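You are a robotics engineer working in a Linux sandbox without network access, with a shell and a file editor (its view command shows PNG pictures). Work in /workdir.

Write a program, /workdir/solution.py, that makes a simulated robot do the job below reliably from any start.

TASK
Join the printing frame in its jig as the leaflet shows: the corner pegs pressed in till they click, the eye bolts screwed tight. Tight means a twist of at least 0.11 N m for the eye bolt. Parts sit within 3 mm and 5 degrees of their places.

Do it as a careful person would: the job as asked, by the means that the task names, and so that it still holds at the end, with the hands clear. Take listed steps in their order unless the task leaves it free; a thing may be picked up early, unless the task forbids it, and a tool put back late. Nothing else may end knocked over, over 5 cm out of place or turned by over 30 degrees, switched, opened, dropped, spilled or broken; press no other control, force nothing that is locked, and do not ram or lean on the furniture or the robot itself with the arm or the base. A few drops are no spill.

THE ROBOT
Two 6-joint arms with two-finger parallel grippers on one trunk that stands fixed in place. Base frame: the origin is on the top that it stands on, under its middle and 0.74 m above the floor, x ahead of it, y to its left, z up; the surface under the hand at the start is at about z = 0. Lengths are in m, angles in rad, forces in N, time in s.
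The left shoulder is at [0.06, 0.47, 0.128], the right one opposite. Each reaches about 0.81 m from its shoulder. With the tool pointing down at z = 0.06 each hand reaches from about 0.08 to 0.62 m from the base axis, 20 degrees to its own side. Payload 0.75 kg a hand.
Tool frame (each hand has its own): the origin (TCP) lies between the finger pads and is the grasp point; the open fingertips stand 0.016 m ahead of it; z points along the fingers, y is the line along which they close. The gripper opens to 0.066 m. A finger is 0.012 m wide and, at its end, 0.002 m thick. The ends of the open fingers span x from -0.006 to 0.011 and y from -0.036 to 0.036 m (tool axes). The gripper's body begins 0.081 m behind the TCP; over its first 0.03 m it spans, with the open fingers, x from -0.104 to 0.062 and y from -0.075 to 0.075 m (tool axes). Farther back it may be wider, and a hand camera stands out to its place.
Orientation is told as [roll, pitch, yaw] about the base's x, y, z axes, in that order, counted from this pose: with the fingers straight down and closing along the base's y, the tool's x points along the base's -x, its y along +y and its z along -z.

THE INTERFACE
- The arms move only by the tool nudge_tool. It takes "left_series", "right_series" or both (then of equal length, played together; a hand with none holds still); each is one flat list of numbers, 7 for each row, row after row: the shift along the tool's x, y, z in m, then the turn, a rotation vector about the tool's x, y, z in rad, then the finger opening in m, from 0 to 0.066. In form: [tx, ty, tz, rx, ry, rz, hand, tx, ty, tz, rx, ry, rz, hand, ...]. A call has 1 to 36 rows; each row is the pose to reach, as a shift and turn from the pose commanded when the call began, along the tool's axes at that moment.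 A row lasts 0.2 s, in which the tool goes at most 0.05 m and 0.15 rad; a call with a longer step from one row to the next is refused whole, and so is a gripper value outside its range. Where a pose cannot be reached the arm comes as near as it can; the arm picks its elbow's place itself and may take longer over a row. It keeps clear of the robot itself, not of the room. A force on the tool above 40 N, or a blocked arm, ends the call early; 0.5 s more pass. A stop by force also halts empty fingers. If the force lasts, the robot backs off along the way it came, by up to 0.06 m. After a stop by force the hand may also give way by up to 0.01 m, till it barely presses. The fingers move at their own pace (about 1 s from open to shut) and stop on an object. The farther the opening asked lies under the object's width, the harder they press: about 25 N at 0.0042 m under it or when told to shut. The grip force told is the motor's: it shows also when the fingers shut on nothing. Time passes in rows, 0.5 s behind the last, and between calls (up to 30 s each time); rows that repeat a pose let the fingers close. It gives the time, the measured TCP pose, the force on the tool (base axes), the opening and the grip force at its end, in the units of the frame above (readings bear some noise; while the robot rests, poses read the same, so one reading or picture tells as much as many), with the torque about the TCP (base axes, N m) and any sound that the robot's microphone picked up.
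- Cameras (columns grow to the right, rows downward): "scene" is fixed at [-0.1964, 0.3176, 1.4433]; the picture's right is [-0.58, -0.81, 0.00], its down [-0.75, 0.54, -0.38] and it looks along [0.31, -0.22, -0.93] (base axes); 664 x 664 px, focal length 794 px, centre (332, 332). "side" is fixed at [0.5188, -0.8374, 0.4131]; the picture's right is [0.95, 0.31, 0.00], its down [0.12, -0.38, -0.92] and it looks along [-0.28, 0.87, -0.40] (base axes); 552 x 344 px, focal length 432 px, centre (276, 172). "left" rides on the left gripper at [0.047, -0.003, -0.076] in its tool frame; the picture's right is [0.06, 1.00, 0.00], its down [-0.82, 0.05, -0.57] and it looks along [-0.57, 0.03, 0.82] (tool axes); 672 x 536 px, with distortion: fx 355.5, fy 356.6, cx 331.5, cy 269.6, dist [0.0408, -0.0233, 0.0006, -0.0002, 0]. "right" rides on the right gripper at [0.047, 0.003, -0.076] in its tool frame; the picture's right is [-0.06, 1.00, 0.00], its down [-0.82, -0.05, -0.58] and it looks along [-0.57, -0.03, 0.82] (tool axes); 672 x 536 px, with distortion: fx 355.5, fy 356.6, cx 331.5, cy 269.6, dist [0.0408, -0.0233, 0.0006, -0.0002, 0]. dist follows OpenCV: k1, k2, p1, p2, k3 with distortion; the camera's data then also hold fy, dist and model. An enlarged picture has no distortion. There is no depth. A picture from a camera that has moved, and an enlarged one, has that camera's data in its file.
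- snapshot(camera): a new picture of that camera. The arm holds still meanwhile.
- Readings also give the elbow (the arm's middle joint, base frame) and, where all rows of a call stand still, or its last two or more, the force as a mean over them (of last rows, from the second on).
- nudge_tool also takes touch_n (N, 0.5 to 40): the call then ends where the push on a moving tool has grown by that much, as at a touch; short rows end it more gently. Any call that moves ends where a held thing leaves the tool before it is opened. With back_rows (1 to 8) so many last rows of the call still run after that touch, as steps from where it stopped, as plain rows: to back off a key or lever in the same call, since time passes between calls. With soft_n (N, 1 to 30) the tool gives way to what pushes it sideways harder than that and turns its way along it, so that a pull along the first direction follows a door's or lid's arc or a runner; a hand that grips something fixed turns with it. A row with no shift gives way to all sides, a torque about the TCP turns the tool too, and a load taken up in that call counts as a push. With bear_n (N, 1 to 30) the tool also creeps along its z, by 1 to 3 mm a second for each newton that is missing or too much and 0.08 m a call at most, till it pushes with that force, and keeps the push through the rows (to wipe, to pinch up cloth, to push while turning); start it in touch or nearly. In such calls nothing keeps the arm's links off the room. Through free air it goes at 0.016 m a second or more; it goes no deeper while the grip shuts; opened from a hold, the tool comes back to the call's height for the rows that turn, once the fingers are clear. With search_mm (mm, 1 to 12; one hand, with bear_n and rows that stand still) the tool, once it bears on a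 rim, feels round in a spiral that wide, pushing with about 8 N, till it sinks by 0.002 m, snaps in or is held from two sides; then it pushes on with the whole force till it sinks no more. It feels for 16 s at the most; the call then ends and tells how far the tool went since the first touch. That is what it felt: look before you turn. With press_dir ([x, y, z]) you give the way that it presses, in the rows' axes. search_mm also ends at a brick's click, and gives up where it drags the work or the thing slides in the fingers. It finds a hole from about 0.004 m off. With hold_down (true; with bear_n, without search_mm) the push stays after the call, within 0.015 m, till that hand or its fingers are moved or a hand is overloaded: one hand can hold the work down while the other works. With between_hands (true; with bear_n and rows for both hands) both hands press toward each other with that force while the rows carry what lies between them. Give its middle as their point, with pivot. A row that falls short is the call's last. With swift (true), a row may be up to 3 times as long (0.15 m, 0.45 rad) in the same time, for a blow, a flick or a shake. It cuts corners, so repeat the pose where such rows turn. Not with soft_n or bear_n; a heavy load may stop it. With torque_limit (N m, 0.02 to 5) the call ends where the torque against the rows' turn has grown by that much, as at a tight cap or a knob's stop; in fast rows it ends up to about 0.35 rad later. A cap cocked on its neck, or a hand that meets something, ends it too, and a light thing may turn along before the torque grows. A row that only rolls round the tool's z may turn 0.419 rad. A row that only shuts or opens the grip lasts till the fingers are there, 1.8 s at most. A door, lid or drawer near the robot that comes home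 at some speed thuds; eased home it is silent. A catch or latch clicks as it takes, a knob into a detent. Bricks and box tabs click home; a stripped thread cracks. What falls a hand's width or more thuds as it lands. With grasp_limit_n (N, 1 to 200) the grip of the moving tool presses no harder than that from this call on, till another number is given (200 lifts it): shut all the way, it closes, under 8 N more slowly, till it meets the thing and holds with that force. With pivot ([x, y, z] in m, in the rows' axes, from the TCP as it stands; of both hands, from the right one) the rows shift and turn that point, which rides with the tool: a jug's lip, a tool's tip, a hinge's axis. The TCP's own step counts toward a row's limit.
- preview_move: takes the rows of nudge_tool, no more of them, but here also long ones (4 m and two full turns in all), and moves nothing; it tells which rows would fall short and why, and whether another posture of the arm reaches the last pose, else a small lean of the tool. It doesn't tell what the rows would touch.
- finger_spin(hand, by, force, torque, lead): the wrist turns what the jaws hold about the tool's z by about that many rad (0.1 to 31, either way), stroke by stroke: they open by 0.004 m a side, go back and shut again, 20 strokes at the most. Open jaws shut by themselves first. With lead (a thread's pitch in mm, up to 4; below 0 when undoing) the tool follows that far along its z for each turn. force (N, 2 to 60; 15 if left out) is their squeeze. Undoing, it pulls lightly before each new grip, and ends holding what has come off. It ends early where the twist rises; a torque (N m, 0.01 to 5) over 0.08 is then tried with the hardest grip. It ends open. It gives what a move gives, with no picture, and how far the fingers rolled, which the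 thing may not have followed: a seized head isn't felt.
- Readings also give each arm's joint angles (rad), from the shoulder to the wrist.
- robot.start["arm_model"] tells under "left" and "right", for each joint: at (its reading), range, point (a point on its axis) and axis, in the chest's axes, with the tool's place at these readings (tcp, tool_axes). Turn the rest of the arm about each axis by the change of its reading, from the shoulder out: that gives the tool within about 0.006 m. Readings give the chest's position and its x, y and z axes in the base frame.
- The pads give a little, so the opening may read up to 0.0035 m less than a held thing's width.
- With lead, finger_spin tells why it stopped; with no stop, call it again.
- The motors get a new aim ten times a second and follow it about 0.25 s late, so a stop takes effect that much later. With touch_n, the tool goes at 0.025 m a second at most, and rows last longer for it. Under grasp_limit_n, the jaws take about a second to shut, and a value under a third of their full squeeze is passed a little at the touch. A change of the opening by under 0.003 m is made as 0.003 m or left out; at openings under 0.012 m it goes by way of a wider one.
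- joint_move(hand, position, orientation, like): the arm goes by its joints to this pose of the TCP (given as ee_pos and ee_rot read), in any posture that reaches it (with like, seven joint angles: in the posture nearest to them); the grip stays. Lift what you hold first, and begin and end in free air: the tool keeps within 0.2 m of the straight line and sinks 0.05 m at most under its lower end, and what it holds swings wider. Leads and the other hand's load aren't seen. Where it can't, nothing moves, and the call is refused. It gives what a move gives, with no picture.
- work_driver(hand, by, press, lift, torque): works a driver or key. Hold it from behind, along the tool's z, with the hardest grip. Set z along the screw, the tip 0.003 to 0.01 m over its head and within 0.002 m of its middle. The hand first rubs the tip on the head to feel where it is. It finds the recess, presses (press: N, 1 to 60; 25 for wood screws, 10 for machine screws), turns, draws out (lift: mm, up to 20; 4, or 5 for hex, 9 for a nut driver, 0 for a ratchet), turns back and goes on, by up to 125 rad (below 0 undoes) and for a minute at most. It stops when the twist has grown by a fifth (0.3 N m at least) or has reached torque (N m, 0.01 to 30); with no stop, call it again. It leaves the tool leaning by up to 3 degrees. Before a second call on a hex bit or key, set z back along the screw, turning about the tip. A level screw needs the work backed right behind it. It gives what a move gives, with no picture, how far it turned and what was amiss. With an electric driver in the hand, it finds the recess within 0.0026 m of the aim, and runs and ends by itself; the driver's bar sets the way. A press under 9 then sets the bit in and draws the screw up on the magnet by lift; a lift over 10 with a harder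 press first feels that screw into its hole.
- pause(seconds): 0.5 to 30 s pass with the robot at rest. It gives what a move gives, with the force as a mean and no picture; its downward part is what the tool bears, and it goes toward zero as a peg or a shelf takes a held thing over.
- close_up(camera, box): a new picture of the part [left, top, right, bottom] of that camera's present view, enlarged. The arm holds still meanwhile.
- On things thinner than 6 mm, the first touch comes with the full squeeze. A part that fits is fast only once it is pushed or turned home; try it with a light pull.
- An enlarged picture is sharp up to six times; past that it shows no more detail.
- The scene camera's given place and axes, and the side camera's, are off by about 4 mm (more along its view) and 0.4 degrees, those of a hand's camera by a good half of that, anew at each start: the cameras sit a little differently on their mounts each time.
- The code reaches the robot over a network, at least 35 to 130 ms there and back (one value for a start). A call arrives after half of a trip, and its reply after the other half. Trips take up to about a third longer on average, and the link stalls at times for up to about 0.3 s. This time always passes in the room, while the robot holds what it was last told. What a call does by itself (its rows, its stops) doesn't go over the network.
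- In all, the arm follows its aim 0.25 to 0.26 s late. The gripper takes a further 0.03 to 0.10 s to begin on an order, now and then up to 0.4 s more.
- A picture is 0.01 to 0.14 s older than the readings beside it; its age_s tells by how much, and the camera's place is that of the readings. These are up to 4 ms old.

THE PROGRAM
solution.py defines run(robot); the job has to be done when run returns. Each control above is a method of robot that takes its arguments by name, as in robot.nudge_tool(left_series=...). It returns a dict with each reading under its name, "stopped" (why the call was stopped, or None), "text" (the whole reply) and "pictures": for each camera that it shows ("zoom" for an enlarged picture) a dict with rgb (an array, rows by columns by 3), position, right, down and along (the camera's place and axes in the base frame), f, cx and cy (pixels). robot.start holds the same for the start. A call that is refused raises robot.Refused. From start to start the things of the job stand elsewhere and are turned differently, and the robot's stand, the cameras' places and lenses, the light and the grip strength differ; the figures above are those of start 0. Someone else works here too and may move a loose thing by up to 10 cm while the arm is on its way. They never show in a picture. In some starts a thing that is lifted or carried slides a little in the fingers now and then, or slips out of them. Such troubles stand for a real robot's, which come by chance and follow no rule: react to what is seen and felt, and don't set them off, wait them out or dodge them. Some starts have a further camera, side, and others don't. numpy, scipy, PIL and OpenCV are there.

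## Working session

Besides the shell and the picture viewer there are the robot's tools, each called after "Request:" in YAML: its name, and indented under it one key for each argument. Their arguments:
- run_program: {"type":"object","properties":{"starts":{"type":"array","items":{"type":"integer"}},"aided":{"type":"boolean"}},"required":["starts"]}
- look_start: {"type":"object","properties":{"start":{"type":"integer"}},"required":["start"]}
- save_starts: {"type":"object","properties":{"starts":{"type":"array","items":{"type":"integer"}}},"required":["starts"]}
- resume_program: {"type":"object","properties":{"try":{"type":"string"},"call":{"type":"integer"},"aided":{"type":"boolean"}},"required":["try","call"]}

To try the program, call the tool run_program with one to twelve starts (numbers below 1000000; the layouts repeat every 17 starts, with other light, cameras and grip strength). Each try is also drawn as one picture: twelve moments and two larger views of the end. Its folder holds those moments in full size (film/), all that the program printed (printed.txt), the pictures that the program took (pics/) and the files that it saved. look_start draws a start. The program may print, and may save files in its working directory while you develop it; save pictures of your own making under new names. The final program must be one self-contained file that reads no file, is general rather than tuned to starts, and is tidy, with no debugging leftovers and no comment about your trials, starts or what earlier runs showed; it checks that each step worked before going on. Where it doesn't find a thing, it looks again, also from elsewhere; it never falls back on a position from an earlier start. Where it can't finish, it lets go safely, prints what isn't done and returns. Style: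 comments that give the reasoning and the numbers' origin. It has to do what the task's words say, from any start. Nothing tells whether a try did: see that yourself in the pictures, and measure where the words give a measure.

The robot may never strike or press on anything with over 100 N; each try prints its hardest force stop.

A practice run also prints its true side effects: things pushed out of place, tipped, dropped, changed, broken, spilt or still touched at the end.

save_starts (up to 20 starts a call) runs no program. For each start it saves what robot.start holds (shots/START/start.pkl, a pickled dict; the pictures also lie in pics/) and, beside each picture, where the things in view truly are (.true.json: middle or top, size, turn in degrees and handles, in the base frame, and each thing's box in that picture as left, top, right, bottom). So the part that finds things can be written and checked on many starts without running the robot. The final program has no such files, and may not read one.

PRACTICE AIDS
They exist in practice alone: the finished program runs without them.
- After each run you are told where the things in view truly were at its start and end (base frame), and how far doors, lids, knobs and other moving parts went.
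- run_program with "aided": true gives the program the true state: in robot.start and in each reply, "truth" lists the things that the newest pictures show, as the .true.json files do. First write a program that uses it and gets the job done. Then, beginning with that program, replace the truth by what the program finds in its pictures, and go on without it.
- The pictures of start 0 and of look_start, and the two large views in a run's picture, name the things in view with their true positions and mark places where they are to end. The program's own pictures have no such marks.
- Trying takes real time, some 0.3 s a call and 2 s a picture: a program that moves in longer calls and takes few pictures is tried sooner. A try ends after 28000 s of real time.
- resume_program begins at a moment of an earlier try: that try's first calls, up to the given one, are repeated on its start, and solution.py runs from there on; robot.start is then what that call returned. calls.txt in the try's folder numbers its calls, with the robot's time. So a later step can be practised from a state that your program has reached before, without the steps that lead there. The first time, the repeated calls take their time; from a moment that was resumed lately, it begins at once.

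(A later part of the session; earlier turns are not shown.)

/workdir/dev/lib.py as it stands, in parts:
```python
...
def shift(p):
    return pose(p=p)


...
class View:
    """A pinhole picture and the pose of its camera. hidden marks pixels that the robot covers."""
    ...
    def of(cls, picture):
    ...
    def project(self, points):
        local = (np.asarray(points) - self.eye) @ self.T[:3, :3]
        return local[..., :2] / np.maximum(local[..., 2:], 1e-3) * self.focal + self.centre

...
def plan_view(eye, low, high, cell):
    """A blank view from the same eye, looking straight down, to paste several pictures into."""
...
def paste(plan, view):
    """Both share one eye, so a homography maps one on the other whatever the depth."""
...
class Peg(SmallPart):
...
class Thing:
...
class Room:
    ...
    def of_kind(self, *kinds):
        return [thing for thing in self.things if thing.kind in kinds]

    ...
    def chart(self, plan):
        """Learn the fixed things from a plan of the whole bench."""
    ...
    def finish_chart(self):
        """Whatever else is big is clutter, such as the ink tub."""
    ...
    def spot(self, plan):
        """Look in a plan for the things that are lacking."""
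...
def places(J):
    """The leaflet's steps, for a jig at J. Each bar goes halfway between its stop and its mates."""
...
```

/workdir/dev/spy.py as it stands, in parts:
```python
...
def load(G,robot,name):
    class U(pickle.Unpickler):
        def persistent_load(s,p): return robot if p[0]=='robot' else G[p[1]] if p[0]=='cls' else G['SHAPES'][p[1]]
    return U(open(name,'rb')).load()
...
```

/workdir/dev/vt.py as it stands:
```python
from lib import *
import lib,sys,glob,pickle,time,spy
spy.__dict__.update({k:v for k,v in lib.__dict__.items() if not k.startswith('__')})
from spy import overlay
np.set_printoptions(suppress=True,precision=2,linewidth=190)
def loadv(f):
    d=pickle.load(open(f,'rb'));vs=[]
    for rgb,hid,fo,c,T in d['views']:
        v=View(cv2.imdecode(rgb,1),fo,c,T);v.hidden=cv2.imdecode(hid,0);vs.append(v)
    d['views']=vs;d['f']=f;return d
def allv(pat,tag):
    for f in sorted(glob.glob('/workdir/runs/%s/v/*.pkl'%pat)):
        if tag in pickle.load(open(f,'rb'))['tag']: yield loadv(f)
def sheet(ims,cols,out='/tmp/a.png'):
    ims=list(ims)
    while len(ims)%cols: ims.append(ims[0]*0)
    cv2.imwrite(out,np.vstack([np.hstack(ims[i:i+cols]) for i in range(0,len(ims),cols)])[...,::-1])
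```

```bash
cd /workdir/dev; cat parts/j_plan.py; cat x_job.py; wc -l spy.py
```

```text
# ---------------------------------------------------------------- planning a move

SWUNG = 0.45  # at this angle to the fingers a held bolt's tip shows past its collar
Hold = collections.namedtuple("Hold", "cost arm grasp width opening goal release")


def cheapest(holds):
    return min(holds, key=lambda hold: hold.cost, default=None)


def tilt_of(T):
    return between(T[:3, 2], -Z)


def swing_angle(in_hand):
    """How far a held bolt points away from the fingers' line, about their closing line."""
    return np.arctan2(-in_hand[0, 2], -in_hand[2, 2])


def swung(in_hand, angle=SWUNG):
    """The held bolt turned to that angle about the two spots that the fingers pinch."""
    in_hand = in_hand @ flat(0, 0, EyeBolt.HEAD, np.pi * (in_hand[1, 0] < 0))
    return in_hand @ pose(turn(X * (angle - swing_angle(in_hand)))) @ shift(-Z * EyeBolt.HEAD)


class Planner:
    """Chooses the arm, the grasp and, where no one grasp serves at both ends, a stopover.

    A grasp is the hand's pose in the thing's axes. The wrist can't lie flat on the bench, so a
    peg or bolt is stood up by taking it with the hand tilted one way and tilting it the other.
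    """

    def __init__(self, room, arms, thing):
        self.room, self.arms, self.thing, self.shape = room, arms, thing, thing.shape

    def grasps(self, T):
        """(cost, grasp, width) for the thing resting at T."""
        if self.thing.kind not in SMALL:
            axes, face = self.shape.faces[self.shape.quarter(T)]
            _, half, top = face.corners.max(0)
            alongs, tilts = (0, 0.02, -0.02, 0.04, -0.04), (0, 0.25, -0.25, 0.5, -0.5)
            depths, yaws = (0.015, 0.009), headings(180)
            for along, depth, yaw, tilt in itertools.product(alongs, depths, yaws, tilts):
                yield (12 * abs(along) + 60 * (0.015 - depth),
                       axes @ upright((along, 0, top - depth), yaw, tilt), 2 * half)
            return
        corners, sites = carry(T, self.shape.corners), self.shape.SITES
        floor = max(corners[:, 2].min(), self.room.ground.height(corners).min())
        yaws, tilts = headings(30 if abs(T[2, 2]) > 0.9 else 180), self.shape.TILTS
        for (along, askew, width, cost), yaw, tilt in itertools.product(sites, yaws, tilts):
            H = upright(carry(T, Z * along), heading(T[:3, 2]) + askew + yaw, tilt)
            if width == EyeBolt.EYE and abs(H[:3, 1] @ T[:3, 1]) > 0.25:
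                continue  # the fingers would tip the eye over
            # The fingertips pass its axis as far as their lower corner allows, or just barely.
            depth = (H[2, 3] - floor - 0.0018 - 0.005 * abs(np.sin(tilt))) / np.cos(tilt)
            yield cost, inv(T) @ H @ shift(Z * min(depth, 0.002 if askew > 1 else 0.005)), width
            if depth > 0.003 and abs(tilt) < 0.4:
                yield cost + 1, inv(T) @ H @ shift(Z * 0.001), width

    def final_grasp(self, hold, goal):
        """A bolt that is to stand will be swung in line with the fingers. For that they must hold
        the rim of its eye squarely, 3 mm from their ends or more; else None."""
        if self.thing.kind != "bolt" or goal[2, 2] < 0.9 or hold.arm.held:
            return hold.grasp
        eye = carry(inv(hold.grasp), Z * self.shape.HEAD)
        if abs(hold.grasp[2, 1]) < 0.05 and norm(eye + 0.005 * Z) < 0.002:
            return inv(swung(inv(hold.grasp)))

    def strain(self, arm, H):
        """How awkward a pose of the hand is; infinite where it can't be had."""
        ease = min(arm.ease(H), arm.ease(above(H))) if tilt_of(H) < 1.08 else -1
        return np.inf if ease < 0 else tilt_of(H) ** 2 + 1.5 * max(0, 0.3 - ease)

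    def opening(self, hold, T, gaps):
        """The widest opening that has room at T, of those that leave these gaps a side; or None.
        The room is shared out between the fingers' inner and outer sides."""
        low, high = (hold.arm.true.solve(at @ hold.grasp) for at in (T, above(T)))
        for spare in gaps:
            opening = hold.width + 2 * spare
            balls = np.vstack([hold.arm.balls(low, opening),
                               hold.arm.balls(low, opening + spare - 0.002),
                               hold.arm.balls(high, opening) + (0, 0, 0, 0.004)])
            if self.room.clearance(balls, [self.thing]) > 0.001:
                return opening if hold.arm.permits(T @ hold.grasp) else None

    def takes(self, T, choices):
        """Those of the holds in choices that can take the thing at T, with their openings."""
        for hold in choices:
            cost = hold.cost + self.strain(hold.arm, T @ hold.grasp)
            opening = cost < np.inf and self.opening(hold, T, (0.007, 0.004, 0.002))
            if opening:
                cost += 0.004 / (opening - hold.width) + 0.7 * self.room.tries(T @ hold.grasp)
                yield hold._replace(cost=cost, opening=opening)

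    def leaves(self, goals, choices):
        """Those that can leave it at one of the goals, each with the goal that suits it best."""
        for hold in choices:
            grasp = self.final_grasp(hold, goals[0])
            costs = [] if grasp is None else [self.strain(hold.arm, goal @ grasp) for goal in goals]
            for k in np.argsort(costs)[:np.isfinite(costs).sum()]:
                release = self.opening(hold._replace(grasp=grasp), goals[k], (0.005, 0.003))
                if release:
                    cost = hold.cost + costs[k] + 0.5 * norm(gap(hold.grasp, grasp)[3:])
                    yield hold._replace(cost=cost, goal=goals[k], release=release)
                    break

    def holds(self, T):
        return [Hold(cost, arm, grasp, width, 0, None, 0)
                for cost, grasp, width in self.grasps(T) for arm in self.arms]

    def direct(self, goals):
        """The best hold that takes the thing to one of the goals, or None."""
        if self.thing.kind == "bolt" and self.thing.askew:
            return None  # its eye can't be gripped truly enough
        holds = self.takes(self.thing.T, self.holds(self.thing.T))
        return cheapest(self.leaves(goals, holds))

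    def vacant(self, T):
        """Whether the thing would lie flat at T, and apart from the others."""
        balls = moved_balls(T, self.shape.balls)
        outside = self.room.ground.board_distance(balls[:, :3])
        # Only a bar may stop over on the jig, in the lane between the long bars' places.
        lane = np.abs(carry(inv(self.room.jig.T), balls[:, :3])[:, 1]).max() < 0.04
        lane = lane and outside.max() < 0.01 and self.thing.kind not in SMALL
        if outside.min() < 0.015 and not lane:
            return False
        return self.room.clearance(balls, [self.thing, self.room.jig], floor=-1) > 0.015

    def stopover(self, firsts, resting, goals=None):
        """The best of the holds in firsts that lays the thing down, turned like resting, on a
        spot from which it could be taken on to one of the goals; or None."""
        level = self.shape.at_rest()
        legs = [(list(firsts), resting)]
        if goals is not None:
            legs.append((list(self.leaves(goals, self.holds(level))), level))
        grid = ground_grid((0.07, self.room.low[1] + 0.1), (0.5, self.room.high[1] - 0.1), 0.02)
        grid[..., 2] = self.room.ground.height(grid)
        spots = np.array([shift(point) for point in grid.reshape(-1, 3)])
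        spots = np.concatenate([spots @ flat(0, 0, 0, yaw) for yaw in headings(15)])
        # A quick first ranking: the wrist is at ease 0.25 to 0.53 m from the shoulder.
        rank = 0.3 * norm(spots[:, :3, 3] - self.thing.middle, axis=1)
        for holds, T in legs:
            costs = [np.full(len(spots), np.inf)]
            for hold in holds:
                H, shoulder = T @ hold.grasp, hold.arm.chain.shoulder
                out = norm((spots @ (H @ (0, 0, -0.22, 1)))[:, :3] - shoulder, axis=1)
                excess = np.maximum(np.abs(out - 0.39) - 0.14, 0)
                cost = hold.cost + tilt_of(H) ** 2 + 8 * excess
                costs.append(np.where(excess < 0.06, cost, np.inf))
            rank += np.min(costs, 0)
        found = []
        ranked = spots[np.argsort(rank)[:np.isfinite(rank).sum()]]
        for spot in itertools.islice((spot for spot in ranked if self.vacant(spot @ level)), 400):
            onward = sum(min((hold.cost for hold in self.takes(spot @ T, holds)), default=np.inf)
                         for holds, T in legs[1:])
            hold = onward < np.inf and cheapest(self.leaves([spot @ resting], legs[0][0]))
            if hold:
                found.append(hold._replace(cost=hold.cost + onward))
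            if len(found) == 4:
                break
        return cheapest(found)

    def resting(self, T):
        """How a thing taken at T is laid down at the origin, heading along x. A bar with the wrong
        face up is leant over till it tips on: from its side at 0.72 rad, from its back at 0.95."""
        if self.thing.kind not in SMALL:
            quarter = self.shape.quarter(T)
            roll = quarter * np.pi / 2 - np.sign(quarter) * (0, 0.9, 1.04)[abs(quarter)]
            return above(self.shape.grounded(turn(X * roll)), 0.001 * abs(quarter))
        if self.thing.kind == "peg":
            return self.shape.at_rest() @ flat(0, 0, 0, np.arctan2(T[2, 0], T[2, 1]))
        return self.shape.grounded(turn(-Z * heading(T[:3, 2])) @ T[:3, :3])

    def drag(self):
        """For a thing that no grasp has room for: an arm, the pose of its shut fingers on the thing
        (in a bolt's eye), and the shift that draws it into the open; or None."""
        thing, room, points = self.thing, self.room, self.thing.points
        spot = carry(thing.T, Z * self.shape.HEAD) if thing.kind in SMALL else thing.middle
        spot[2] += {"bolt": 0, "peg": 0.008}.get(thing.kind, 0.012)

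        def blocked(steps):
            return (room.relief(points + steps[:, None], room.fixed) > points[:, 2] + 0.003).mean()

        choices = []
        for way in circle(12) * 0.035:
            cost = (100 * blocked(np.outer((0.2, 0.5, 1), way))
                    + 20 * blocked(way + circle(8) * 0.02) + 3 * norm(spot + way - room.jig.middle))
            for arm, yaw, tilt in itertools.product(self.arms, headings(30), (0, 0.35, -0.35)):
                path = [upright(spot + way * share, yaw, tilt) for share in (0, 0.5, 1)]
                strain = max(self.strain(arm, H) for H in path)
                gaps = (room.clearance(arm.balls(arm.true.solve(H), 0), [thing]) for H in path)
                if strain < np.inf and min(gaps) > 0.001:
                    choices.append((cost + strain + room.tries(path[-1]), arm, path[0], way))
        for _, arm, H, way in sorted(choices, key=lambda choice: choice[0]):
            if arm.permits(H) and arm.permits(shift(way) @ H):
                return arm, H, way

    def by_stopover(self, goals):
        T = self.thing.T
        return self.stopover(self.takes(T, self.holds(T)), self.resting(T), goals)


_run=run
def run(robot):
    import sys,traceback,glob,time;sys.path.insert(0,'/workdir/dev');import spy
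    st=spy.install(globals(),robot)
    try:
        if robot.start['clock']>1:
            f=min(glob.glob('/workdir/runs/*/ck_*.pkl'),key=lambda f:abs(float(f.split('ck_')[1][:-4])-spy.key(robot.start)));print(f,spy.key(robot.start))
            job,todo=spy.load(globals(),robot,f)
            J=globals()['Job'];globals()['Job']=lambda r:job;spy.STATE['Job']=J
            if todo[0]=='work': spy.STATE['skip']=1
        _run(robot)
    except Exception as e:
        spy.log(traceback.format_exc());print('END',repr(e))
    print('calls',st['calls'],'cpu %.0f'%time.process_time())
123 spy.py
```

```bash
cd /workdir/dev; cat mkset.py ds.py; sed -n 1,123p spy.py
```

```text
"""builds data/set/NAME.pkl: plan, jig pose, wood things, truth of all things (plan frame)"""
import sys,os,glob,pickle
import tools
from vt import *
os.makedirs('/workdir/data/set',exist_ok=True)
def store(name,plan,truth,first=None):
    room=tools.room0()
    if first is None: room.chart(plan);jig=room.jig.T;leaf=room.fixed[-1].T
    else: plan.T=first['views'][0][4];jig=first['jig'];leaf=first['leaf']
    d=dict(views=[(cv2.imencode('.jpg',plan.rgb,[1,97])[1],cv2.imencode('.png',plan.hidden)[1],plan.focal,plan.centre,plan.T)],jig=jig,leaf=leaf)
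    if first is None:
        wood=find_wood(Tones(plan),room.ground.height,[k for k in STOCK if k not in SMALL])
        A=np.array([min((t for t in truth if t.kind==w.kind),key=lambda t:norm(t.middle-w.middle)).middle[:2] for w in wood]);B=np.array([w.middle[:2] for w in wood])
        a,b=A@(1,1j),B@(1,1j);k=((b-b.mean())*(a-a.mean()).conj()).sum()/(abs(a-a.mean())**2).sum();d['map']=(k,b.mean()-k*a.mean());d['first']=name
    else: d['map']=first['map'];d['first']=first['first']
    k,c=d['map'];d['truth']=[]
    for t in truth:
        p=k*(t.middle[:2]@(1,1j))+c;d['truth'].append((t.kind,shift((p.real-t.middle[0],p.imag-t.middle[1],0))@t.T))
    pickle.dump(d,open(f'/workdir/data/set/{name}.pkl','wb'));return d
for a in sys.argv[1:]:
    if a=='K':
        for K in range(15): store('K%02d'%K,*tools.plan_of(K))
        continue
    for run in sorted(glob.glob(f'/workdir/runs/{a}*')):
        first=last=None
        for n in range(1,40):
            if not os.path.exists(f'{run}/plan{n}.pkl'): break
            d=loadv(f'{run}/plan{n}.pkl');truth=[]
            for t in d['truth'].values():
                kind,T=tools.truthT(t)
                if kind and all(o.kind!=kind or norm(o.middle-Thing(kind,T).middle)>.004 for o in truth): truth.append(Thing(kind,T))
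            P=np.array([t.middle for t in truth])
            if len(P)<10 or last is not None and norm(P[:,None]-last,axis=2).min(1).max()<.006: continue
            last=P;r=store('%s_%02d'%(os.path.basename(run).replace('start',''),n),d['views'][0],truth,first);first=first or r
from vt import *
import os
NAMES=sorted(f[:-4] for f in os.listdir('/workdir/data/set'))
def room0(): return Room([np.array([.06,y,.128]) for y in(.47,-.47)])
def get(name):
    d=loadv(f'/workdir/data/set/{name}.pkl');plan=d['views'][0];room=room0();room.jig=Thing('jig',d['jig']);room.fixed.append(Thing('leaflet',d['leaf']));room.ground=Ground(plan,room.jig)
    return plan,room,[Thing(*t) for t in d['truth']],d
"""dev logging: spy.install(globals(), robot)"""
import sys,time,pickle,os,traceback
import numpy as np,cv2
np.set_printoptions(suppress=True,precision=1,linewidth=200)
F=None;N=[0];STATE={}
def log(*a):
    print(*a,file=F,flush=True)
def install(G,robot,keep=True):
    global F
    F=open('log.txt','w');os.makedirs('v',exist_ok=True)
    globals().update({k:v for k,v in G.items() if not k.startswith('__') and k not in('run','log')})
    calls=[0];state=STATE;state['G']=G
    for name in('nudge_tool','joint_move','snapshot','close_up','pause','finger_spin'):
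        def w(f=getattr(robot,name),name=name):
            def g(**k):
                r=f(**k);calls[0]+=1
                if r.get('truth'): state['truth']=r['truth'];state.setdefault('all',{}).update({(t['name'],tuple(t.get('centre',()))):t for t in r['truth']})
                t=[l for l in r['text'].split('\n') if not l.startswith(('left_','right_','clock','chest','left joints allow','right joints allow'))]
                t=' '.join(t)
                if name not in('snapshot','close_up') and (r['stopped'] or any(x in t.lower() for x in('heard','sound','click','thud','crack','slid','slip'))): log('    TEXT#%d'%calls[0],t[:400])
                return r
            return g
        try: setattr(robot,name,w())
        except Exception as e: log('nowrap',e)
    def wrap_(cls,name,after=None,before=None):
        if not hasattr(cls,name): return
        f=getattr(cls,name)
        def g(*a,**k):
            c=before(*a,**k) if before else None
            r=f(*a,**k)
            if after: after(r,c,*a,**k)
            return r
        setattr(cls,name,g)
    wrap_(Arm,'step',lambda r,c,s,T,free=True,push=0:log('      #%d %s'%(calls[0],'push%.0f'%push if push else 'step'),s.side[0],'z%.1f'%(T[2,3]*1e3),gap(T,s.hand)*1e3,'F',s.read('force'),'M%.0f'%(s.read('wrist_torque')[2]*100),'w%.1f'%(s.width*1e3),'' if free else '*'))
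    wrap_(Arm,'learn',before=lambda s,c,n:log('    innov',s.side,gap(s.hand@s.mount,c)*1e3))
    wrap_(Arm,'grip',lambda r,c,s,o,**k:log('    #%d grip %.1f -> %.1f'%(calls[0],o*1e3,r*1e3),s.read('gripper_force'),'moved',gap(c,s.hand)*1e3),lambda s,*a,**k:s.hand)
    wrap_(Arm,'lower',lambda r,c,s,*a,**k:log('    lower left %.1f'%(r*1e3)))
    wrap_(Arm,'travel',before=lambda s,T,*a,**k:log('    #%d travel'%calls[0],s.side,T[:3,3]*1e3,'tilt %.2f'%tilt_of(T)))
    wrap_(Lookout,'views',lambda r,c,*a,**k:state.update(views=r))
    def shot(tag,shape,T,T0,arm):
        vs=state['views'];N[0]+=1;im=np.vstack([overlay(v,shape,T,300,1.25) for v in vs])
        cv2.putText(im,'%d %s'%(N[0],tag),(3,14),0,.45,(255,255,0));cv2.imwrite('v/%03d.jpg'%N[0],im[...,::-1])
        if keep: pickle.dump(dict(tag=tag,views=[(cv2.imencode('.png',v.rgb)[1],cv2.imencode('.png',v.hidden)[1],v.focal,v.centre,v.T) for v in vs],T=T,T0=T0,H=arm.hand,w=arm.width),open('v/%03d.pkl'%N[0],'wb'))
        return N[0]
    for c in(Shape,Peg,EyeBolt): wrap_(c,'fit',lambda r,c,*a,**k:state.update(merit=r[1:],best=max(r[1],state.get('best',0)),n=state.get('n',0)+1))
    wrap_(EyeBolt,'fit_held',lambda r,c,*a,**k:state.update(merit=r[1:],n=state.get('n',0)+1))
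    def examine(s,arm,t,*a,f=Handler.examine,**k):
        T0=t.T;state['n']=0
        try: return f(s,arm,t,*a,**k)
        finally: log('  examine',t.kind,gap(T0@shift(t.shape.middle),t.T@shift(t.shape.middle))*1e3,'merit %.2f/%.2f'%(t.merit,state['merit'][0]),'nv',len(t.views),'askew'*bool(t.askew),'n',state['n'],'v',shot('ex '+t.kind,t.shape,t.T,T0,arm))
    Handler.examine=examine
    def confirm(s,arm,p,f=Job.confirm):
        t=p.thing;T0=t.T;state['best']=0
        try: return f(s,arm,p)
        finally: log('  confirm',gap(T0,t.T)*1e3,'z%.1f'%(t.T[2,3]*1e3),'merit %.2f'%state['best'],'v',shot('cf '+t.kind,t.shape,t.T,T0,arm))
    Job.confirm=confirm
    wrap_(Job,'sight_hole',lambda r,c,s,p,*a:log('  hole',gap(c,p.T)[:2]*1e3),lambda s,p,*a:p.T)
    def pre(s,arm,*a): state['n']=0;return arm.in_hand
    wrap_(Handler,'check_hold',lambda r,g,s,arm,*a:log('  in hand',gap(np.eye(4),arm.in_hand@inv(g))*1e3,'merit %.2f %.2f'%state['merit'],'n',state['n'],'v',shot('in '+arm.held.kind,arm.held.shape,arm.hand@arm.in_hand,arm.hand@g,arm)),pre)
    JF=open('joints.txt','w')
    wrap_(Arm,'step',lambda r,c,s,T,free=True,push=0:print(int(s.side=='left'),int(free),*['%.5f'%x for x in np.r_[c,s.true.solve(T),s.aim,s.q,s.chain.joints(s.read('joint angles')),s.trim.ravel(),s.read('force'),s.read('wrist_torque')]],file=JF,flush=True),lambda s,*a,**k:np.r_[s.q,s.aim])
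    def truth(kind,p):
        n={'pale bar':'pale long bar','dark bar':'dark long bar','peg':'corner peg','bolt':'eye bolt'}.get(kind,kind)
        c=[t for t in state.get('truth',[]) if t['name']==n]
        if c: t=min(c,key=lambda t:norm(np.array(t['centre'])-p));return np.array(t['centre'])*1e3,(np.array(t['centre'])-p)*1e3,t.get('yaw'),t.get('tilt')
    wrap_(Handler,'take',lambda h,c,s,t,*a:log(' took',h.arm.side,h.width,'tilts %.2f %.2f'%(tilt_of(t.T@h.grasp),tilt_of(h.goal@h.grasp)),'to',h.goal[:3,3]*1e3),lambda s,t,*a:log(' #%d TAKE'%calls[0],t.kind,t.middle*1e3,'cpu %.0f'%time.process_time()))
    for n in('seat_bar','let_go','lay_down','lay_bar','set_small','press','recount','screw','stand_up','insert','put_aside','search','coax','drag','hover'):
        wrap_(Job,n,before=lambda *a,n=n,**k:log(' #%d %s'%(calls[0],n.upper()),getattr(a[1],'name','') if len(a)>1 else ''))
    def recover(s,f=Job.recover):
        if state.pop('skip',0): return
        checkpoint(s,'recover');f(s)
        for t in s.room.things: log('    thing',t.kind,t.middle*1e3,'%.2f'%t.merit,t.mounted,truth(t.kind,t.middle))
    Job.recover=recover
    wrap_(Job,'set_small',before=lambda s,p:p.name in('far left peg','left eye bolt') and checkpoint(s,'work'))
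    wrap_(Arm,'feel',lambda r,c,s,*a,**k:log('    bear',gap(c,s.hand)*1e3),lambda s,*a,**k:s.hand)
    wrap_(Arm,'send',lambda r,c,s,*a,**k:'torque_limit' in k and log('      #%d turn %.2f'%(calls[0],s.q[5]),'F',s.read('force'),'M',s.read('wrist_torque')*100,'w%.1f'%(s.width*1e3)))
    def keep_plan(v,c,s):
        state['plans']=state.get('plans',0)+1;pickle.dump(dict(views=[(cv2.imencode('.jpg',v.rgb,[1,97])[1],cv2.imencode('.png',v.hidden)[1],v.focal,v.centre,v.T)],truth=dict(state.get('all',{}))),open('plan%d.pkl'%state['plans'],'wb'))
    wrap_(Lookout,'survey',keep_plan,lambda s:state.update(all={}))
    def sb(s,*a): Exception.__init__(s,*a);log('#%d SETBACK'%calls[0],*a,'@',' < '.join(f.name for f in traceback.extract_stack()[::-1] if f.name not in('g','sb','examine','tb'))[:70])
    Setback.__init__=sb
    for n in('recover','prepare','work','inspect'):
        def tb(s,f=getattr(Job,n)):
            try: return f(s)
            except Setback: raise
            except Exception: log('SETBACK CRASH',traceback.format_exc());raise
        setattr(Job,n,tb)
    def ins(s,f=Job.inspect):
        F0=G['fit_edges']
        def fe(sh,T0,*a,**k): r=F0(sh,T0,*a,**k);log('  final',gap(T0,r[0])[:2]*1e3,carry(inv(s.room.jig.T),r[0][:3,3])*1e3,'%.2f %.2f'%(r[1]/.6,r[2]));return r
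        G['fit_edges']=fe
        try: f(s)
        finally: G['fit_edges']=F0
    Job.inspect=ins
    state['calls']=calls;state['truthof']=truth
    return state
def overlay(view,shape,T,size=400,pad=1.15,gamma=.7):
    if hasattr(shape,'faces'): a,shape=shape.faces[shape.quarter(T)];T=T@a
    m=carry(T,shape.middle);c=view.project(m);r=shape.radius*pad*view.scale(m)
    if r>330 and shape.radius>.05: r=336;c=np.array([336,268.])
    k=size/2/r
    M=np.array([[k,0,size/2-k*c[0]],[0,k,size/2-k*c[1]]])
    im=cv2.warpAffine(view.rgb,M,(size,size),flags=cv2.INTER_CUBIC);im=(255*(im/255.)**gamma).astype('u1')
    hid=cv2.warpAffine(view.hidden,M,(size,size),flags=0)>0;im[hid,2]=np.minimum(im[hid,2].astype(int)+40,255)
    if 0: s=shape.skins[FINE];e=s[abs((unit(s[:,3:])*unit(carry(inv(T),view.eye)-s[:,:3])).sum(1))<.13][::3]
    else: e=shape.edges(carry(inv(T),view.eye))
    for u in np.clip((view.project(carry(T,e[:,:3]))-c)*k+size/2,-99,999): cv2.circle(im,(int(u[0]*16),int(u[1]*16)),14,(255,0,0),-1,cv2.LINE_AA,4)
    return im

def save(G,job,robot,name):
    class P(pickle.Pickler):
        def persistent_id(s,o):
            if o is robot: return ('robot',0)
            if isinstance(o,type) and o.__name__ in G and o.__module__==G['Arm'].__module__: return ('cls',o.__name__)
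            if isinstance(o,G['Shape']): return ('shape',[k for k,v in G['SHAPES'].items() if v is o][0])
    P(open(name,'wb')).dump(job);log('CHECKPOINT',name,STATE['calls'])
def load(G,robot,name):
    class U(pickle.Unpickler):
        def persistent_load(s,p): return robot if p[0]=='robot' else G[p[1]] if p[0]=='cls' else G['SHAPES'][p[1]]
    return U(open(name,'rb')).load()
def key(r): return r['left_ee_pos'][1]+r['right_ee_pos'][1]+r['clock']/100
def checkpoint(job,*todo):
    r=job.robot.pause(seconds=.5);save(STATE['G'],(job,todo),job.robot,'ck_%.4f.pkl'%key(r));
```

```bash
cd /workdir/dev; cat parts/e_find.py
```

```text
# ---------------------------------------------------------------- finding things in a plan view

SMALL = ("peg", "bolt")
STOCK = {"peg holder": 1, "dark bar": 1, "pale bar": 1, "short bar": 2, "bolt holder": 1,
         "peg": 4, "bolt": 2}


class Thing:
    def __init__(self, kind, T, merit=1.0):
        self.kind, self.T, self.shape = kind, T, SHAPES[kind]
        self.merit = merit  # how well its shape suited the pictures
        self.views = []  # pictures of it since it last moved
        self.mounted = False  # whether it is in its place in the frame

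    @property
    def middle(self):
        return carry(self.T, self.shape.middle)

    @property
    def askew(self):
        return self.shape.leans(self.T)

    @property
    def points(self):
        return carry(self.T, self.shape.balls[:, :3])

    def distance(self, points):
        return self.shape.distance(carry(inv(self.T), points))

    def overlaps(self, other):
        return (norm(self.middle - other.middle) < 0.012
                or (other.distance(self.points) < 0.002).mean() > 0.3)

    def bodies(self):
        return [carry(self.T, solid.corners) for solid in self.shape.solids]


class Tones:
    """A plan view's pixels sorted by colour against the green bench, which takes out the cast.

    In natural logarithms, wood is 0.5 to 0.8 warmer (red over blue) and 0.3 to 0.55 redder (red
    over green) than the bench; grey things are 0.1 to 0.2 redder; shadows keep the bench's hue.
    """

    def __init__(self, plan):
        self.plan, self.cell = plan, plan.eye[2] / plan.focal
        seen = plan.hidden == 0
        r, g, b = np.moveaxis(np.log(blur(plan.rgb.astype(np.float32), 1.2) + 6), -1, 0)
        light, red, warm = (r + g + b) / 3, r - g, r - b
        sparse = [a[::5, ::5][seen[::5, ::5]] for a in (light, red, warm)]
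        bench = sparse[1] < np.percentile(sparse[1], 8) + 0.12
        self.light, self.red, self.warm = (a - np.median(s[bench])
                                           for a, s in zip((light, red, warm), sparse))
        self.wood = seen & (self.warm > 0.33) & (self.red > 0.17)
        self.green = seen & (np.abs(self.red) < 0.08) & (np.abs(self.warm) < 0.2)
        self.white = seen & (self.light > 0.1) & (self.red > 0.1) & (self.warm < 0.33)

    def wood_of(self, kind):
        """By this measure the dark bar has 0.22, and the pale ones 0.09."""
        return self.wood & ((self.red - 0.4 * self.warm > 0.155) == (kind == "dark bar"))

    def pixels(self, length):
        return max(1, int(round(length / self.cell)))

    def blobs(self, mask, least, most):
        """Middles and masks' labels of the blobs whose area (m^2) is in that range."""
        _, labels, stats, middles = cv2.connectedComponentsWithStats(mask.astype(np.uint8))
        area = stats[:, cv2.CC_STAT_AREA] * self.cell ** 2
        keep = [i for i in np.argsort(-area) if i and least < area[i] < most]
        return middles[keep], keep, labels

    def rings(self, field, inner, outer, order):
        """How well a field of directions (times order) points outward all round each pixel."""
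        n = self.pixels(outer) + 1
        spot = ground_grid((-n, -n), (n + 1, n + 1), 1) @ (1, 1j, 0) * self.cell
        band = (abs(spot) > inner) & (abs(spot) < outer)
        ring = band * np.exp(1j * order * np.angle(spot)) / band.sum()
        return sum(cv2.filter2D(part(field), -1, part(ring)) for part in (np.real, np.imag))

    def peaks(self, score, least, apart):
        highest = cv2.dilate(score, np.ones((self.pixels(apart),) * 2, np.uint8))
        rows, columns = np.nonzero((score > least) & (score >= highest))
        return np.c_[columns, rows][np.argsort(-score[rows, columns])]


def match_stencil(plan, field, z, stencil):
    """The level pose at which stencil(points), at height z, best covers a field over the plan's
    pixels, and the share of it that is then met."""
    cell, best = 0.003, (None, -np.inf)
    grid = ground_grid((-0.2, -0.9), (0.9, 0.9), cell, z)
    spots = ground_grid((-0.2, -0.2), (0.2, 0.2), cell, z)
    pixels = plan.project(grid).astype(np.float32)
    field = cv2.remap(blur(field.astype(np.float32), 2), pixels, None, cv2.INTER_LINEAR)
    for yaw in rad(np.arange(-180, 0, 2)):  # this half turn keeps a thing's y away from the robot
        weights = stencil(spots @ turn(Z * yaw)).astype(np.float32)
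        _, value, _, (u, v) = cv2.minMaxLoc(cv2.matchTemplate(field, weights, cv2.TM_CCORR))
        T = flat(*(grid[v, u] - spots[0, 0]), yaw)
        best = best_of([best, (T, value / (weights > 0).sum())])
    return best


def find_jig(tones):
    """Match a stencil of the board, with its green stops and a bare rim, to the wood."""
    shape = SHAPES["jig"]

    def stencil(points):
        board = shape.solids[0].distance(points - 0.001 * Z)
        bare = shape.distance(points + 0.008 * Z) > 0
        return np.where((board < 0) & bare, 1, -2 * (board < 0.009))

    T, share = match_stencil(tones.plan, tones.wood, BOARD, stencil)
    T, met, _ = fit_edges(shape, T, [tones.plan], LEVEL * 2, (0.006, 0.004, 0.002, 0.0012, 0.001))
    if share > 0.5 and met > 0.35:
        return Thing("jig", T)


def find_leaflet(tones):
    """The big white card, by its lower edge, which stands on the bench. It slopes at 54 degrees."""
    _, keep, labels = tones.blobs(grow(tones.white, tones.pixels(0.003)), 0.02, 0.4)
    for label in keep:
        hull = cv2.convexHull(cv2.findNonZero((labels == label).astype(np.uint8)))
        corners = tones.plan.on_plane(cv2.approxPolyDP(hull, tones.pixels(0.008), True)[:, 0], 0)
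        sides = [(a, b) for a, b in zip(corners, np.roll(corners, 1, 0))
                 if 0.2 < norm(a - b) < 0.5 and abs(unit(a - b)[1]) > 0.9]
        if sides and corners[:, 0].min() > 0.3:  # the pale floor lies nearer than that
            a, b = sorted(min(sides, key=lambda side: side[0][0] + side[1][0]), key=lambda p: p[1])
            return Thing("leaflet", flat(*(a + b) / 2, heading(a - b)) @ pose(turn(X * rad(54))))


def find_holes(tones):
    """Pixels where the picture gets lighter outward all round a hole's rim, with wood beyond."""
    slope = cv2.Sobel(tones.light, -1, 1, 0) + 1j * cv2.Sobel(tones.light, -1, 0, 1)
    score = tones.rings(slope / (np.abs(slope) + 0.3), 0.003, 0.006, 1)
    score *= tones.rings(tones.wood.astype(np.complex64), 0.008, 0.011, 0) > 0.6
    return tones.peaks(score, 0.3, 0.016)


def find_wood(tones, floor, kinds):
    """Bars and holders: two holes at the right distance suggest one, its edges must confirm it."""
    plan, holes, found = tones.plan, find_holes(tones), []
    for kind in kinds:
        shape, wood = SHAPES[kind], tones.wood_of(kind)
        half, height = shape.holes[0, [0, 2]]
        top = np.outer(np.linspace(-0.8, 0.8, 30), X * half) + Z * shape.corners[:, 2].max()
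        top = np.vstack([top + 0.01 * Y, top - 0.01 * Y])
        for pair in ((a, b) for i, a in enumerate(holes) for b in holes[:i]):
            a, b = plan.on_plane(pair, height)
            z = floor((a + b) / 2)
            a, b = plan.on_plane(pair, height + z)
            if abs(norm(a - b) - 2 * half) > 0.005:
                continue
            T = flat(*((a + b) / 2)[:2], z, heading(a - b))
            at = plan.project(carry(T, top)).T[::-1]
            if (ndimage.map_coordinates(wood, at, order=0).mean() < 0.8
                    or any(t.distance(carry(T, top)).min() < 0.002 for t in found)):
                continue
            # The further holes tell the dark bar from the pale one, the holder from a short bar.
            inside, beside = (ndimage.map_coordinates(
                tones.light, plan.project(carry(T, shape.holes[:, :3] + step)).T[::-1], order=0)
                for step in (0, 0.01 * X))
            if (beside - inside)[2:].min(initial=1) < 0.25:
                continue
            T, met, _ = fit_edges(shape, T, [plan], LEVEL)
            if met > 0.63:
                found.append(Thing(kind, T, met / 0.6))
    return found


def small_spots(tones, seen):
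    """Pixels where a bolt may be (narrow white glints) and where a peg may be (a dark grey spot),
    the likeliest first. Bolts score 0.1 and more, pegs 0.65; few spots of paint come near that."""
    light = 128 + 60 * tones.light
    narrow, broad = ((light - median(light, seen, tones.pixels(width))) / 18
                     for width in (0.012, 0.05))
    grey = seen & (tones.red > 0.03) & (np.abs(tones.warm - 0.08) < 0.22)
    glints = blur(np.clip(np.minimum(narrow, broad + 0.3) - 0.3, 0, 1) * grey, tones.pixels(0.008))
    dark = blur(np.clip(-broad, 0, 1) * grey, tones.pixels(0.006))
    # A bolt's eye, a ring of edges, tells better where its head is.
    eyes = tones.rings(edge_field(tones.plan.rgb, ~seen), 0.0075, 0.015, 2) * (glints > 0.04)
    return {"bolt": tones.peaks(glints + np.maximum(eyes - 0.23, 0), 0.07, 0.03),
            "peg": tones.peaks(dark - glints, 0.42, 0.03)}
```

```bash
cd /workdir/dev; cat vt.py | head -40; ls ../runs/039_start105/pics | head -14; cat ../runs/039_start105/pics/994_zoom.json; grep -n "def of" -A22 parts/c_vision.py
```

```text
from lib import *
import lib,sys,glob,pickle,time,spy
spy.__dict__.update({k:v for k,v in lib.__dict__.items() if not k.startswith('__')})
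from spy import overlay
np.set_printoptions(suppress=True,precision=2,linewidth=190)
def loadv(f):
    d=pickle.load(open(f,'rb'));vs=[]
    for rgb,hid,fo,c,T in d['views']:
        v=View(cv2.imdecode(rgb,1),fo,c,T);v.hidden=cv2.imdecode(hid,0);vs.append(v)
    d['views']=vs;d['f']=f;return d
def allv(pat,tag):
    for f in sorted(glob.glob('/workdir/runs/%s/v/*.pkl'%pat)):
        if tag in pickle.load(open(f,'rb'))['tag']: yield loadv(f)
def sheet(ims,cols,out='/tmp/a.png'):
    ims=list(ims)
    while len(ims)%cols: ims.append(ims[0]*0)
    cv2.imwrite(out,np.vstack([np.hstack(ims[i:i+cols]) for i in range(0,len(ims),cols)])[...,::-1])
000_left.json
000_left.png
000_right.json
000_right.png
000_scene.json
000_scene.png
000_side.json
000_side.png
015_zoom.json
015_zoom.png
016_zoom.json
016_zoom.png
017_zoom.json
017_zoom.png
{"position": [0.0336, -0.0253, 1.116], "right": [-0.3522, -0.9359, 0.0], "down": [-0.9172, 0.3451, -0.199], "along": [0.1862, -0.0701, -0.98], "f": 1939.8, "cx": -298.2, "cy": -298.2, "age_s": 0.026}48:    def of(cls, picture):
49-        # The given centre counts from the picture's corner, arrays from the first pixel's middle.
50-        f, centre = picture["f"], np.array([picture["cx"], picture["cy"]]) - 0.5
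51-        axes = np.array([picture["right"], picture["down"], picture["along"]]).T
52-        T = pose(Rotation.from_matrix(axes).as_matrix(), picture["position"])
53-        view = cls(np.ascontiguousarray(picture["rgb"]), f, centre, T)
54-        if picture.get("dist") is not None:
55-            K = np.array([[f, 0, centre[0]], [0, f, centre[1]], [0, 0, 1]])
56-            lens = K.copy()
57-            lens[1, 1] = picture.get("fy", f)
58-            maps = cv2.initUndistortRectifyMap(lens, np.array(picture["dist"], float), None, K,
59-                                               view.hidden.shape[::-1], cv2.CV_32FC1)
60-            view.rgb = cv2.remap(view.rgb, *maps, cv2.INTER_CUBIC, borderMode=cv2.BORDER_REPLICATE)
61-            view.hidden = cv2.remap(view.hidden, *maps, cv2.INTER_NEAREST, borderValue=1)
62-        return view
63-
64-    @property
65-    def eye(self):
66-        return self.T[:3, 3]
67-
68-    def project(self, points):
69-        local = (np.asarray(points) - self.eye) @ self.T[:3, :3]
70-        return local[..., :2] / np.maximum(local[..., 2:], 1e-3) * self.focal + self.centre
```

```bash
cd /workdir/dev; cat > rp.py <<'EOF'
"""replay helpers for runs without spy"""
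from vt import *
import json,os
def pic(run,n):
    f=glob.glob(f'/workdir/runs/{run}/pics/{n:03d}_*.json')[0];d=json.load(open(f));d['rgb']=cv2.imread(f[:-4]+'png')[...,::-1];return View.of(d)
def surveys(run):
    out=[]
    for f in sorted(glob.glob(f'/workdir/runs/{run}/pics/*_zoom.json'),key=lambda f:int(os.path.basename(f).split('_')[0])):
        out.append(int(os.path.basename(f).split('_')[0]))
    return [n for n in out if all(n+k in out for k in range(9))]
def plan_at(run,n,eye=None):
    vs=[pic(run,n+k) for k in range(9)]
    eye=vs[0].eye.copy() if eye is None else eye
    plan=plan_view(eye,(-0.06,-0.8),(0.8,0.86),0.0006)
    for v in vs: v.T[:3,3]=eye;paste(plan,v)
    return plan
def room_of(run):
    S=surveys(run);plan=plan_at(run,S[0]);room=Room([np.array([.06,y,.128]) for y in(.47,-.47)]);room.chart(plan);room.spot(plan);room.finish_chart();return room,plan,S
EOF
cat > t_tmp.py <<'EOF'
from rp import *
run='039_start105'
room,plan,S=room_of(run);print(S,room.low,room.high,[t.middle for t in room.fixed[4:]])
for t in room.things: print(t.kind,t.middle*1e3,'%.2f'%t.merit)
P=list(places(room.jig.T))
for n in S[2:8]:
    p=plan_at(run,n,plan.eye)
    room.things=room.of_kind('peg holder','bolt holder')+[Thing(q.kind,q.T) for q in P[:4]]+[Thing('peg',shift(-Z*Peg.SHANK)@q.T) for q in P[4:7]]
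    room.spot(p);print(n,[(t.kind,(t.middle*1e3).round(),round(t.merit,2),bool(t.askew)) for t in room.things[9:]])
cv2.imwrite('/tmp/a.png',cv2.resize(p.rgb,None,fx=.45,fy=.45,interpolation=3)[...,::-1])
EOF
./py t_tmp.py
```

```text
[15, 364, 502, 530, 733, 849, 869, 889, 908, 928, 947, 967, 986, 1006, 1025, 1045] [-0.19 -0.61] [0.69 0.58] [array([ 0.65, -0.62,  0.05]), array([ 0.6 , -0.71,  0.05])]
peg holder [ 331.28 -384.35   15.  ] 1.67
short bar [  97.37 -301.06   12.  ] 1.67
short bar [ 466.07 -287.95   12.  ] 1.67
dark bar [330.   276.86  12.  ] 1.54
pale bar [311.74 199.89  12.  ] 1.49
bolt holder [329.14 354.17  12.  ] 1.33
peg [ 376.97 -193.19    7.82] 1.25
peg [ 329.25 -447.43    7.78] 1.25
peg [ 295.12 -196.42    7.85] 1.25
peg [ 423.88 -478.76    7.81] 1.24
bolt [344.69 -38.93  20.53] 1.06
bolt [273.94 144.37   9.99] 1.05
502 [('peg', array([ 424., -479.,    8.]), np.float64(1.23), False), ('bolt', array([274., 145.,   8.]), np.float64(1.08), True), ('bolt', array([345., -39.,  20.]), np.float64(1.01), False)]
530 [('peg', array([ 424., -479.,    8.]), np.float64(1.23), False), ('bolt', array([275., 145.,   7.]), np.float64(1.08), True), ('bolt', array([345., -39.,  20.]), np.float64(1.01), False)]
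733 [('peg', array([ 412., -190.,    8.]), np.float64(1.25), False), ('bolt', array([274., 145.,   7.]), np.float64(1.07), True), ('bolt', array([345., -39.,  21.]), np.float64(1.03), False)]
849 [('bolt', array([275., 145.,   7.]), np.float64(1.08), True), ('bolt', array([345., -39.,  20.]), np.float64(1.04), False), ('peg', array([188.,  92.,  20.]), np.float64(0.67), True)]
869 [('bolt', array([275., 145.,   7.]), np.float64(1.08), True), ('bolt', array([345., -39.,  21.]), np.float64(1.03), False), ('peg', array([188.,  92.,  20.]), np.float64(0.66), True)]
889 [('bolt', array([275., 145.,   7.]), np.float64(1.08), True), ('bolt', array([345., -39.,  21.]), np.float64(1.02), False), ('peg', array([196.,  96.,   8.]), np.float64(0.75), False)]
```

```bash
cd /workdir/dev; cat > t_tmp.py <<'EOF'
from rp import *
run='039_start105'
S=surveys(run)
p=plan_at(run,889);p0=plan_at(run,733)
ims=[]
for q in (p0,p):
    c=q.project(np.array([.196,.096,.008])).astype(int)
    ims.append(cv2.resize(q.rgb[c[1]-100:c[1]+100,c[0]-100:c[0]+100],None,fx=3,fy=3,interpolation=2))
sheet(ims,2)
print(sorted(os.listdir('/workdir/runs/'+run+'/pics'),key=lambda f:int(f.split('_')[0]))[::2][-125:-85])
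EOF
./py t_tmp.py; sed -n 770,850p ../runs/039_start105/calls.txt | awk '{print $4}' | uniq -c | tr '\n' ' '
```

```text
['691_zoom.png', '708_right.json', '709_zoom.png', '712_right.json', '713_zoom.png', '733_zoom.png', '734_zoom.png', '735_zoom.png', '736_zoom.json', '737_zoom.png', '738_zoom.png', '739_zoom.png', '740_zoom.png', '741_zoom.png', '749_right.png', '750_zoom.json', '777_right.png', '778_zoom.png', '782_right.json', '783_zoom.json', '801_right.json', '802_zoom.json', '819_right.png', '820_zoom.json', '839_left.png', '840_zoom.png', '849_zoom.json', '850_zoom.json', '851_zoom.png', '852_zoom.png', '853_zoom.json', '854_zoom.json', '855_zoom.png', '856_zoom.png', '857_zoom.json', '869_zoom.json', '870_zoom.png', '871_zoom.png', '872_zoom.png', '873_zoom.png']
     11 joint_move       3 nudge_tool       1 joint_move       1 snapshot       1 close_up       2 joint_move       6 nudge_tool       9 close_up       4 nudge_tool       2 joint_move       4 nudge_tool       9 close_up       4 nudge_tool       2 joint_move       4 nudge_tool       9 close_up       4 nudge_tool       2 joint_move       3 nudge_tool 
```

View /tmp/a.png

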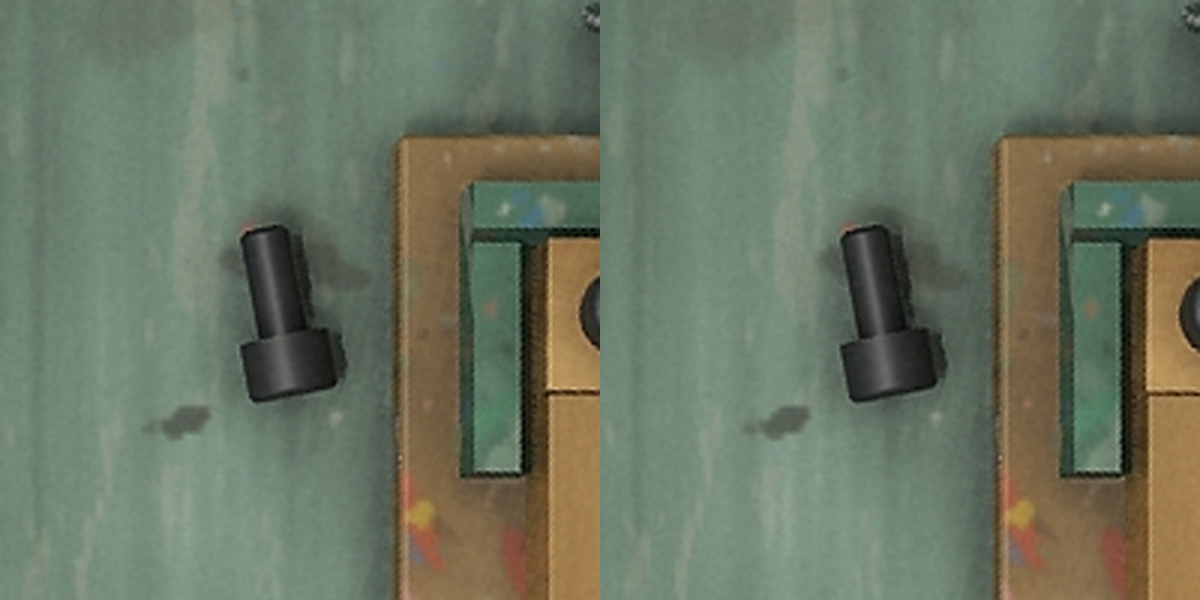

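```bash
cd /workdir/dev; grep -n "^class \|^def \|^SHAPES" parts/d_shapes.py; sed -n '/^class SmallPart/,/^class EyeBolt/p' parts/d_shapes.py
```

```text
9:def best_of(fits):
13:def circle(count):
18:def line_edge(a, b, outward, spacing):
24:def box_corners(low, high):
29:class Block:
52:class Rod:
88:class Ring:
111:class Shape:
188:class Bar(Shape):
233:class Mouth:
248:class Cutout(View):
267:def revolved(profile, spacing):
279:class SmallPart(Shape):
352:class Peg(SmallPart):
392:class EyeBolt(SmallPart):
465:def edge_field(rgb, hidden):
473:def seek_edges(view, points, along, outward, polar, reach):
503:def fit_edges(shape, start, views, slack, reaches=(0.003, 0.002, 0.0012, 0.0008, 0.0008),
552:def long_bar(inserts):
560:def jig_shape():
569:SHAPES = {
class SmallPart(Shape):
    """A peg or a bolt. It may lie any way, so it is sought by drawing it whole, in a few kinds
    of shading, and comparing their best blend with the picture."""

    def __init__(self, solids, black):
        super().__init__(solids, black=black)
        self.head, self.skins = Shape(solids[1:], black=black), {}
        for cell in (ROUGH, FINE):
            skin = np.vstack([solid.skin(0.8 * cell) for solid in solids])
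            self.skins[cell] = skin[self.distance(skin[:, :3]) > -0.0002]

    def lying(self, head, yaw, rise=0.0, roll=0.0):
        """Its pose on its side, with its head toward yaw and raised by rise more than usual."""
        R = turn(Z * yaw) @ turn(-Y * (self.RISE + rise)) @ np.array([Y, Z, X]).T @ turn(Z * roll)
        return pose(R, head) @ shift(-Z * self.HEAD)

    def at_rest(self):
        return self.lying(Z * self.HEAD_HEIGHT, 0)

    def shadings(self, T, cutout, soft):
        """Pictures of it: plain, the shank alone, the x, y and z of the direction that it mirrors,
        the ceiling lamp's glint, and the shadow round it."""
        skin, size = self.skins[cutout.cell], len(cutout.seen)
        sight = unit(cutout.eye - carry(T, self.middle))
        skin = skin[skin[:, 3:] @ (sight @ T[:3, :3]) > 0]
        points, area = carry(T, skin[:, :3]), skin[:, 3:] @ T[:3, :3].T
        shank = skin[:, 2] < self.SHANK
        u, v = np.clip(cutout.project(points).round(), 0, size - 1).astype(int).T
        at, near = v * size + u, points @ sight
        nearest = np.full(size * size, -np.inf)
        np.maximum.at(nearest, at, near)
        cover = area @ sight / cutout.cell ** 2 * (near > nearest[at] - 0.003)
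        normal = unit(area)
        mirrored = 2 * (normal @ sight)[:, None] * normal - sight
        glint = (1 - 0.5 * shank) / (1 + np.exp((0.8 - mirrored[:, 2]) / 0.06))
        kinds = [1, shank, *mirrored.T, glint]
        layers = np.stack([np.bincount(at, cover * kind, size * size) for kind in kinds], -1)
        layers = blur(layers.reshape(size, size, -1).astype(np.float32), soft)
        shadow = blur(layers[..., 0], 0.002 / cutout.cell) * (1 - layers[..., 0])
        return np.dstack([layers, shadow])

    def search(self, views, poses, reach, count):
        """Slide each of the poses across each view by up to reach; gives those that suit best."""
        head, n, ranked = carry(poses[0], Z * self.HEAD), int(reach / ROUGH), []
        cutouts = [Cutout(view, head, self.HEAD + 0.004 + reach, ROUGH) for view in views]
        patterns = [self.pattern(cutout)[..., 0] for cutout in cutouts]
        # Pixels for each metre of a shift. The last row keeps a height that one view leaves open.
        J = np.vstack([(c.project(head + ROUGH * np.eye(3)) - c.project(head)).T for c in cutouts]
                      + [0.05 * Z]) / ROUGH
        solve = np.linalg.pinv(J)
        for T in poses:
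            peaks = [cutout.best_shift(pattern, self.shadings(T, cutout, 1) @ self.BLEND * 0.8, n)
                     for cutout, pattern in zip(cutouts, patterns)]
            offsets = np.append([offset for offset, _ in peaks], 0)
            discord = norm(offsets - J @ solve @ offsets)
            score = sum(score for _, score in peaks) / (1 + (discord / 5) ** 2)
            ranked.append((score, shift(solve @ offsets) @ T))
        return [T for _, T in sorted(ranked, key=lambda entry: -entry[0])[:count]]

    def find(self, views, near, askew):
        """The best fit with its head within a centimetre of where it is in the pose near."""
        poses = [self.lying(carry(near, Z * self.HEAD), yaw, *lean)
                 for yaw in headings(15) for lean in (self.LEANS if askew else [(0, 0)])]
        starts = self.search(views, poses, 0.011, 3 + 2 * askew)
        return best_of(self.fit(T, views, self.slack(askew)) for T in starts)

    def leans(self, T):
        return np.hypot(T[2, 2] - np.sin(self.RISE), 0 if self.black else T[2, 0]) > 0.22

    def slack(self, askew):
        return np.array([0.003, 0.003, 0.001, 0.07, 0.07, 0.15]) * (3 if askew else 1)


class Peg(SmallPart):
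    SHANK, HEAD, LENGTH = 0.022, 0.028, 0.034  # from its tip
    ENTRY = 0.015  # it slides 16 mm into its hole, through both bars, before it has to be pressed
    HOLE = 0.0055  # its hole's radius
    RISE, HEAD_HEIGHT = rad(11), 0.010  # as it lies on its tip and its head's rim
    BLEND = np.eye(7)[0]
    LEANS = [(rise, 0) for rise in rad((-101, -60, -40, -20, 0, 22, 48, 79))]
    # How a hand may take it: its tilts, and (where on the axis, turned by, width, cost). Beside a
    # wall, only the shank or the two ends can be got at.
    TILTS = (0, 0.3, -0.3, 0.55, -0.45, -0.55, -0.65)
    SITES = [(HEAD, 0, 0.018, 0), (0.012, 0, 0.01, 1), (0.017, np.pi / 2, 0.035, 1.5)]

    def __init__(self):
        super().__init__([Rod((0, 0.004), (0.001, 0.0049), (0.024, 0.0049)),
                          Rod((0.022, 0.0089), (0.033, 0.0089), (0.034, 0.008))], black=True)

    def pattern(self, cutout):
        """How like each pixel is to the darkest, greyest spot near the middle that is 9 mm wide.
        Shadows may be darker, but they are narrower and keep the ground's hue."""
        wide = cv2.morphologyEx(blur(cutout.rgb, 1), cv2.MORPH_CLOSE, disc(0.004 / cutout.cell))
        away = np.hypot(*(np.indices(cutout.seen.shape) - len(cutout.seen) // 2)) * cutout.cell
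        colours, barred = opponents(wide).reshape(-1, 3), (~cutout.seen | (away > 0.012)).ravel()
        black = colours[(colours[:, 0] + 4 * norm(colours[:, 1:], axis=1) + 99 * barred).argmin()]
        unlike = (opponents(cutout.rgb) - black) / (0.8, 0.13, 0.2)
        return np.exp(-(unlike ** 2).sum(-1, keepdims=True) ** 2) * cutout.seen[..., None]

    def fit(self, start, views, slack):
        """Black plastic has a crisp outline. A merit of 1 (80 % of it met) leaves no doubt.

        The fit may settle on the shadow's edge instead, so a poor one is begun again near by.
        """
        fits = []
        for step in (np.zeros(3), *circle(6) @ views[0].T[:3, :3].T * 0.0025):
            T, met, sighted = fit_edges(self, start, views, slack, first=step)
            fits.append((T, met / 0.8 * min(1, sighted / 0.5), sighted))
            if fits[-1][1] > 1.1:
                break
        return best_of(fits)


class EyeBolt(SmallPart):
```

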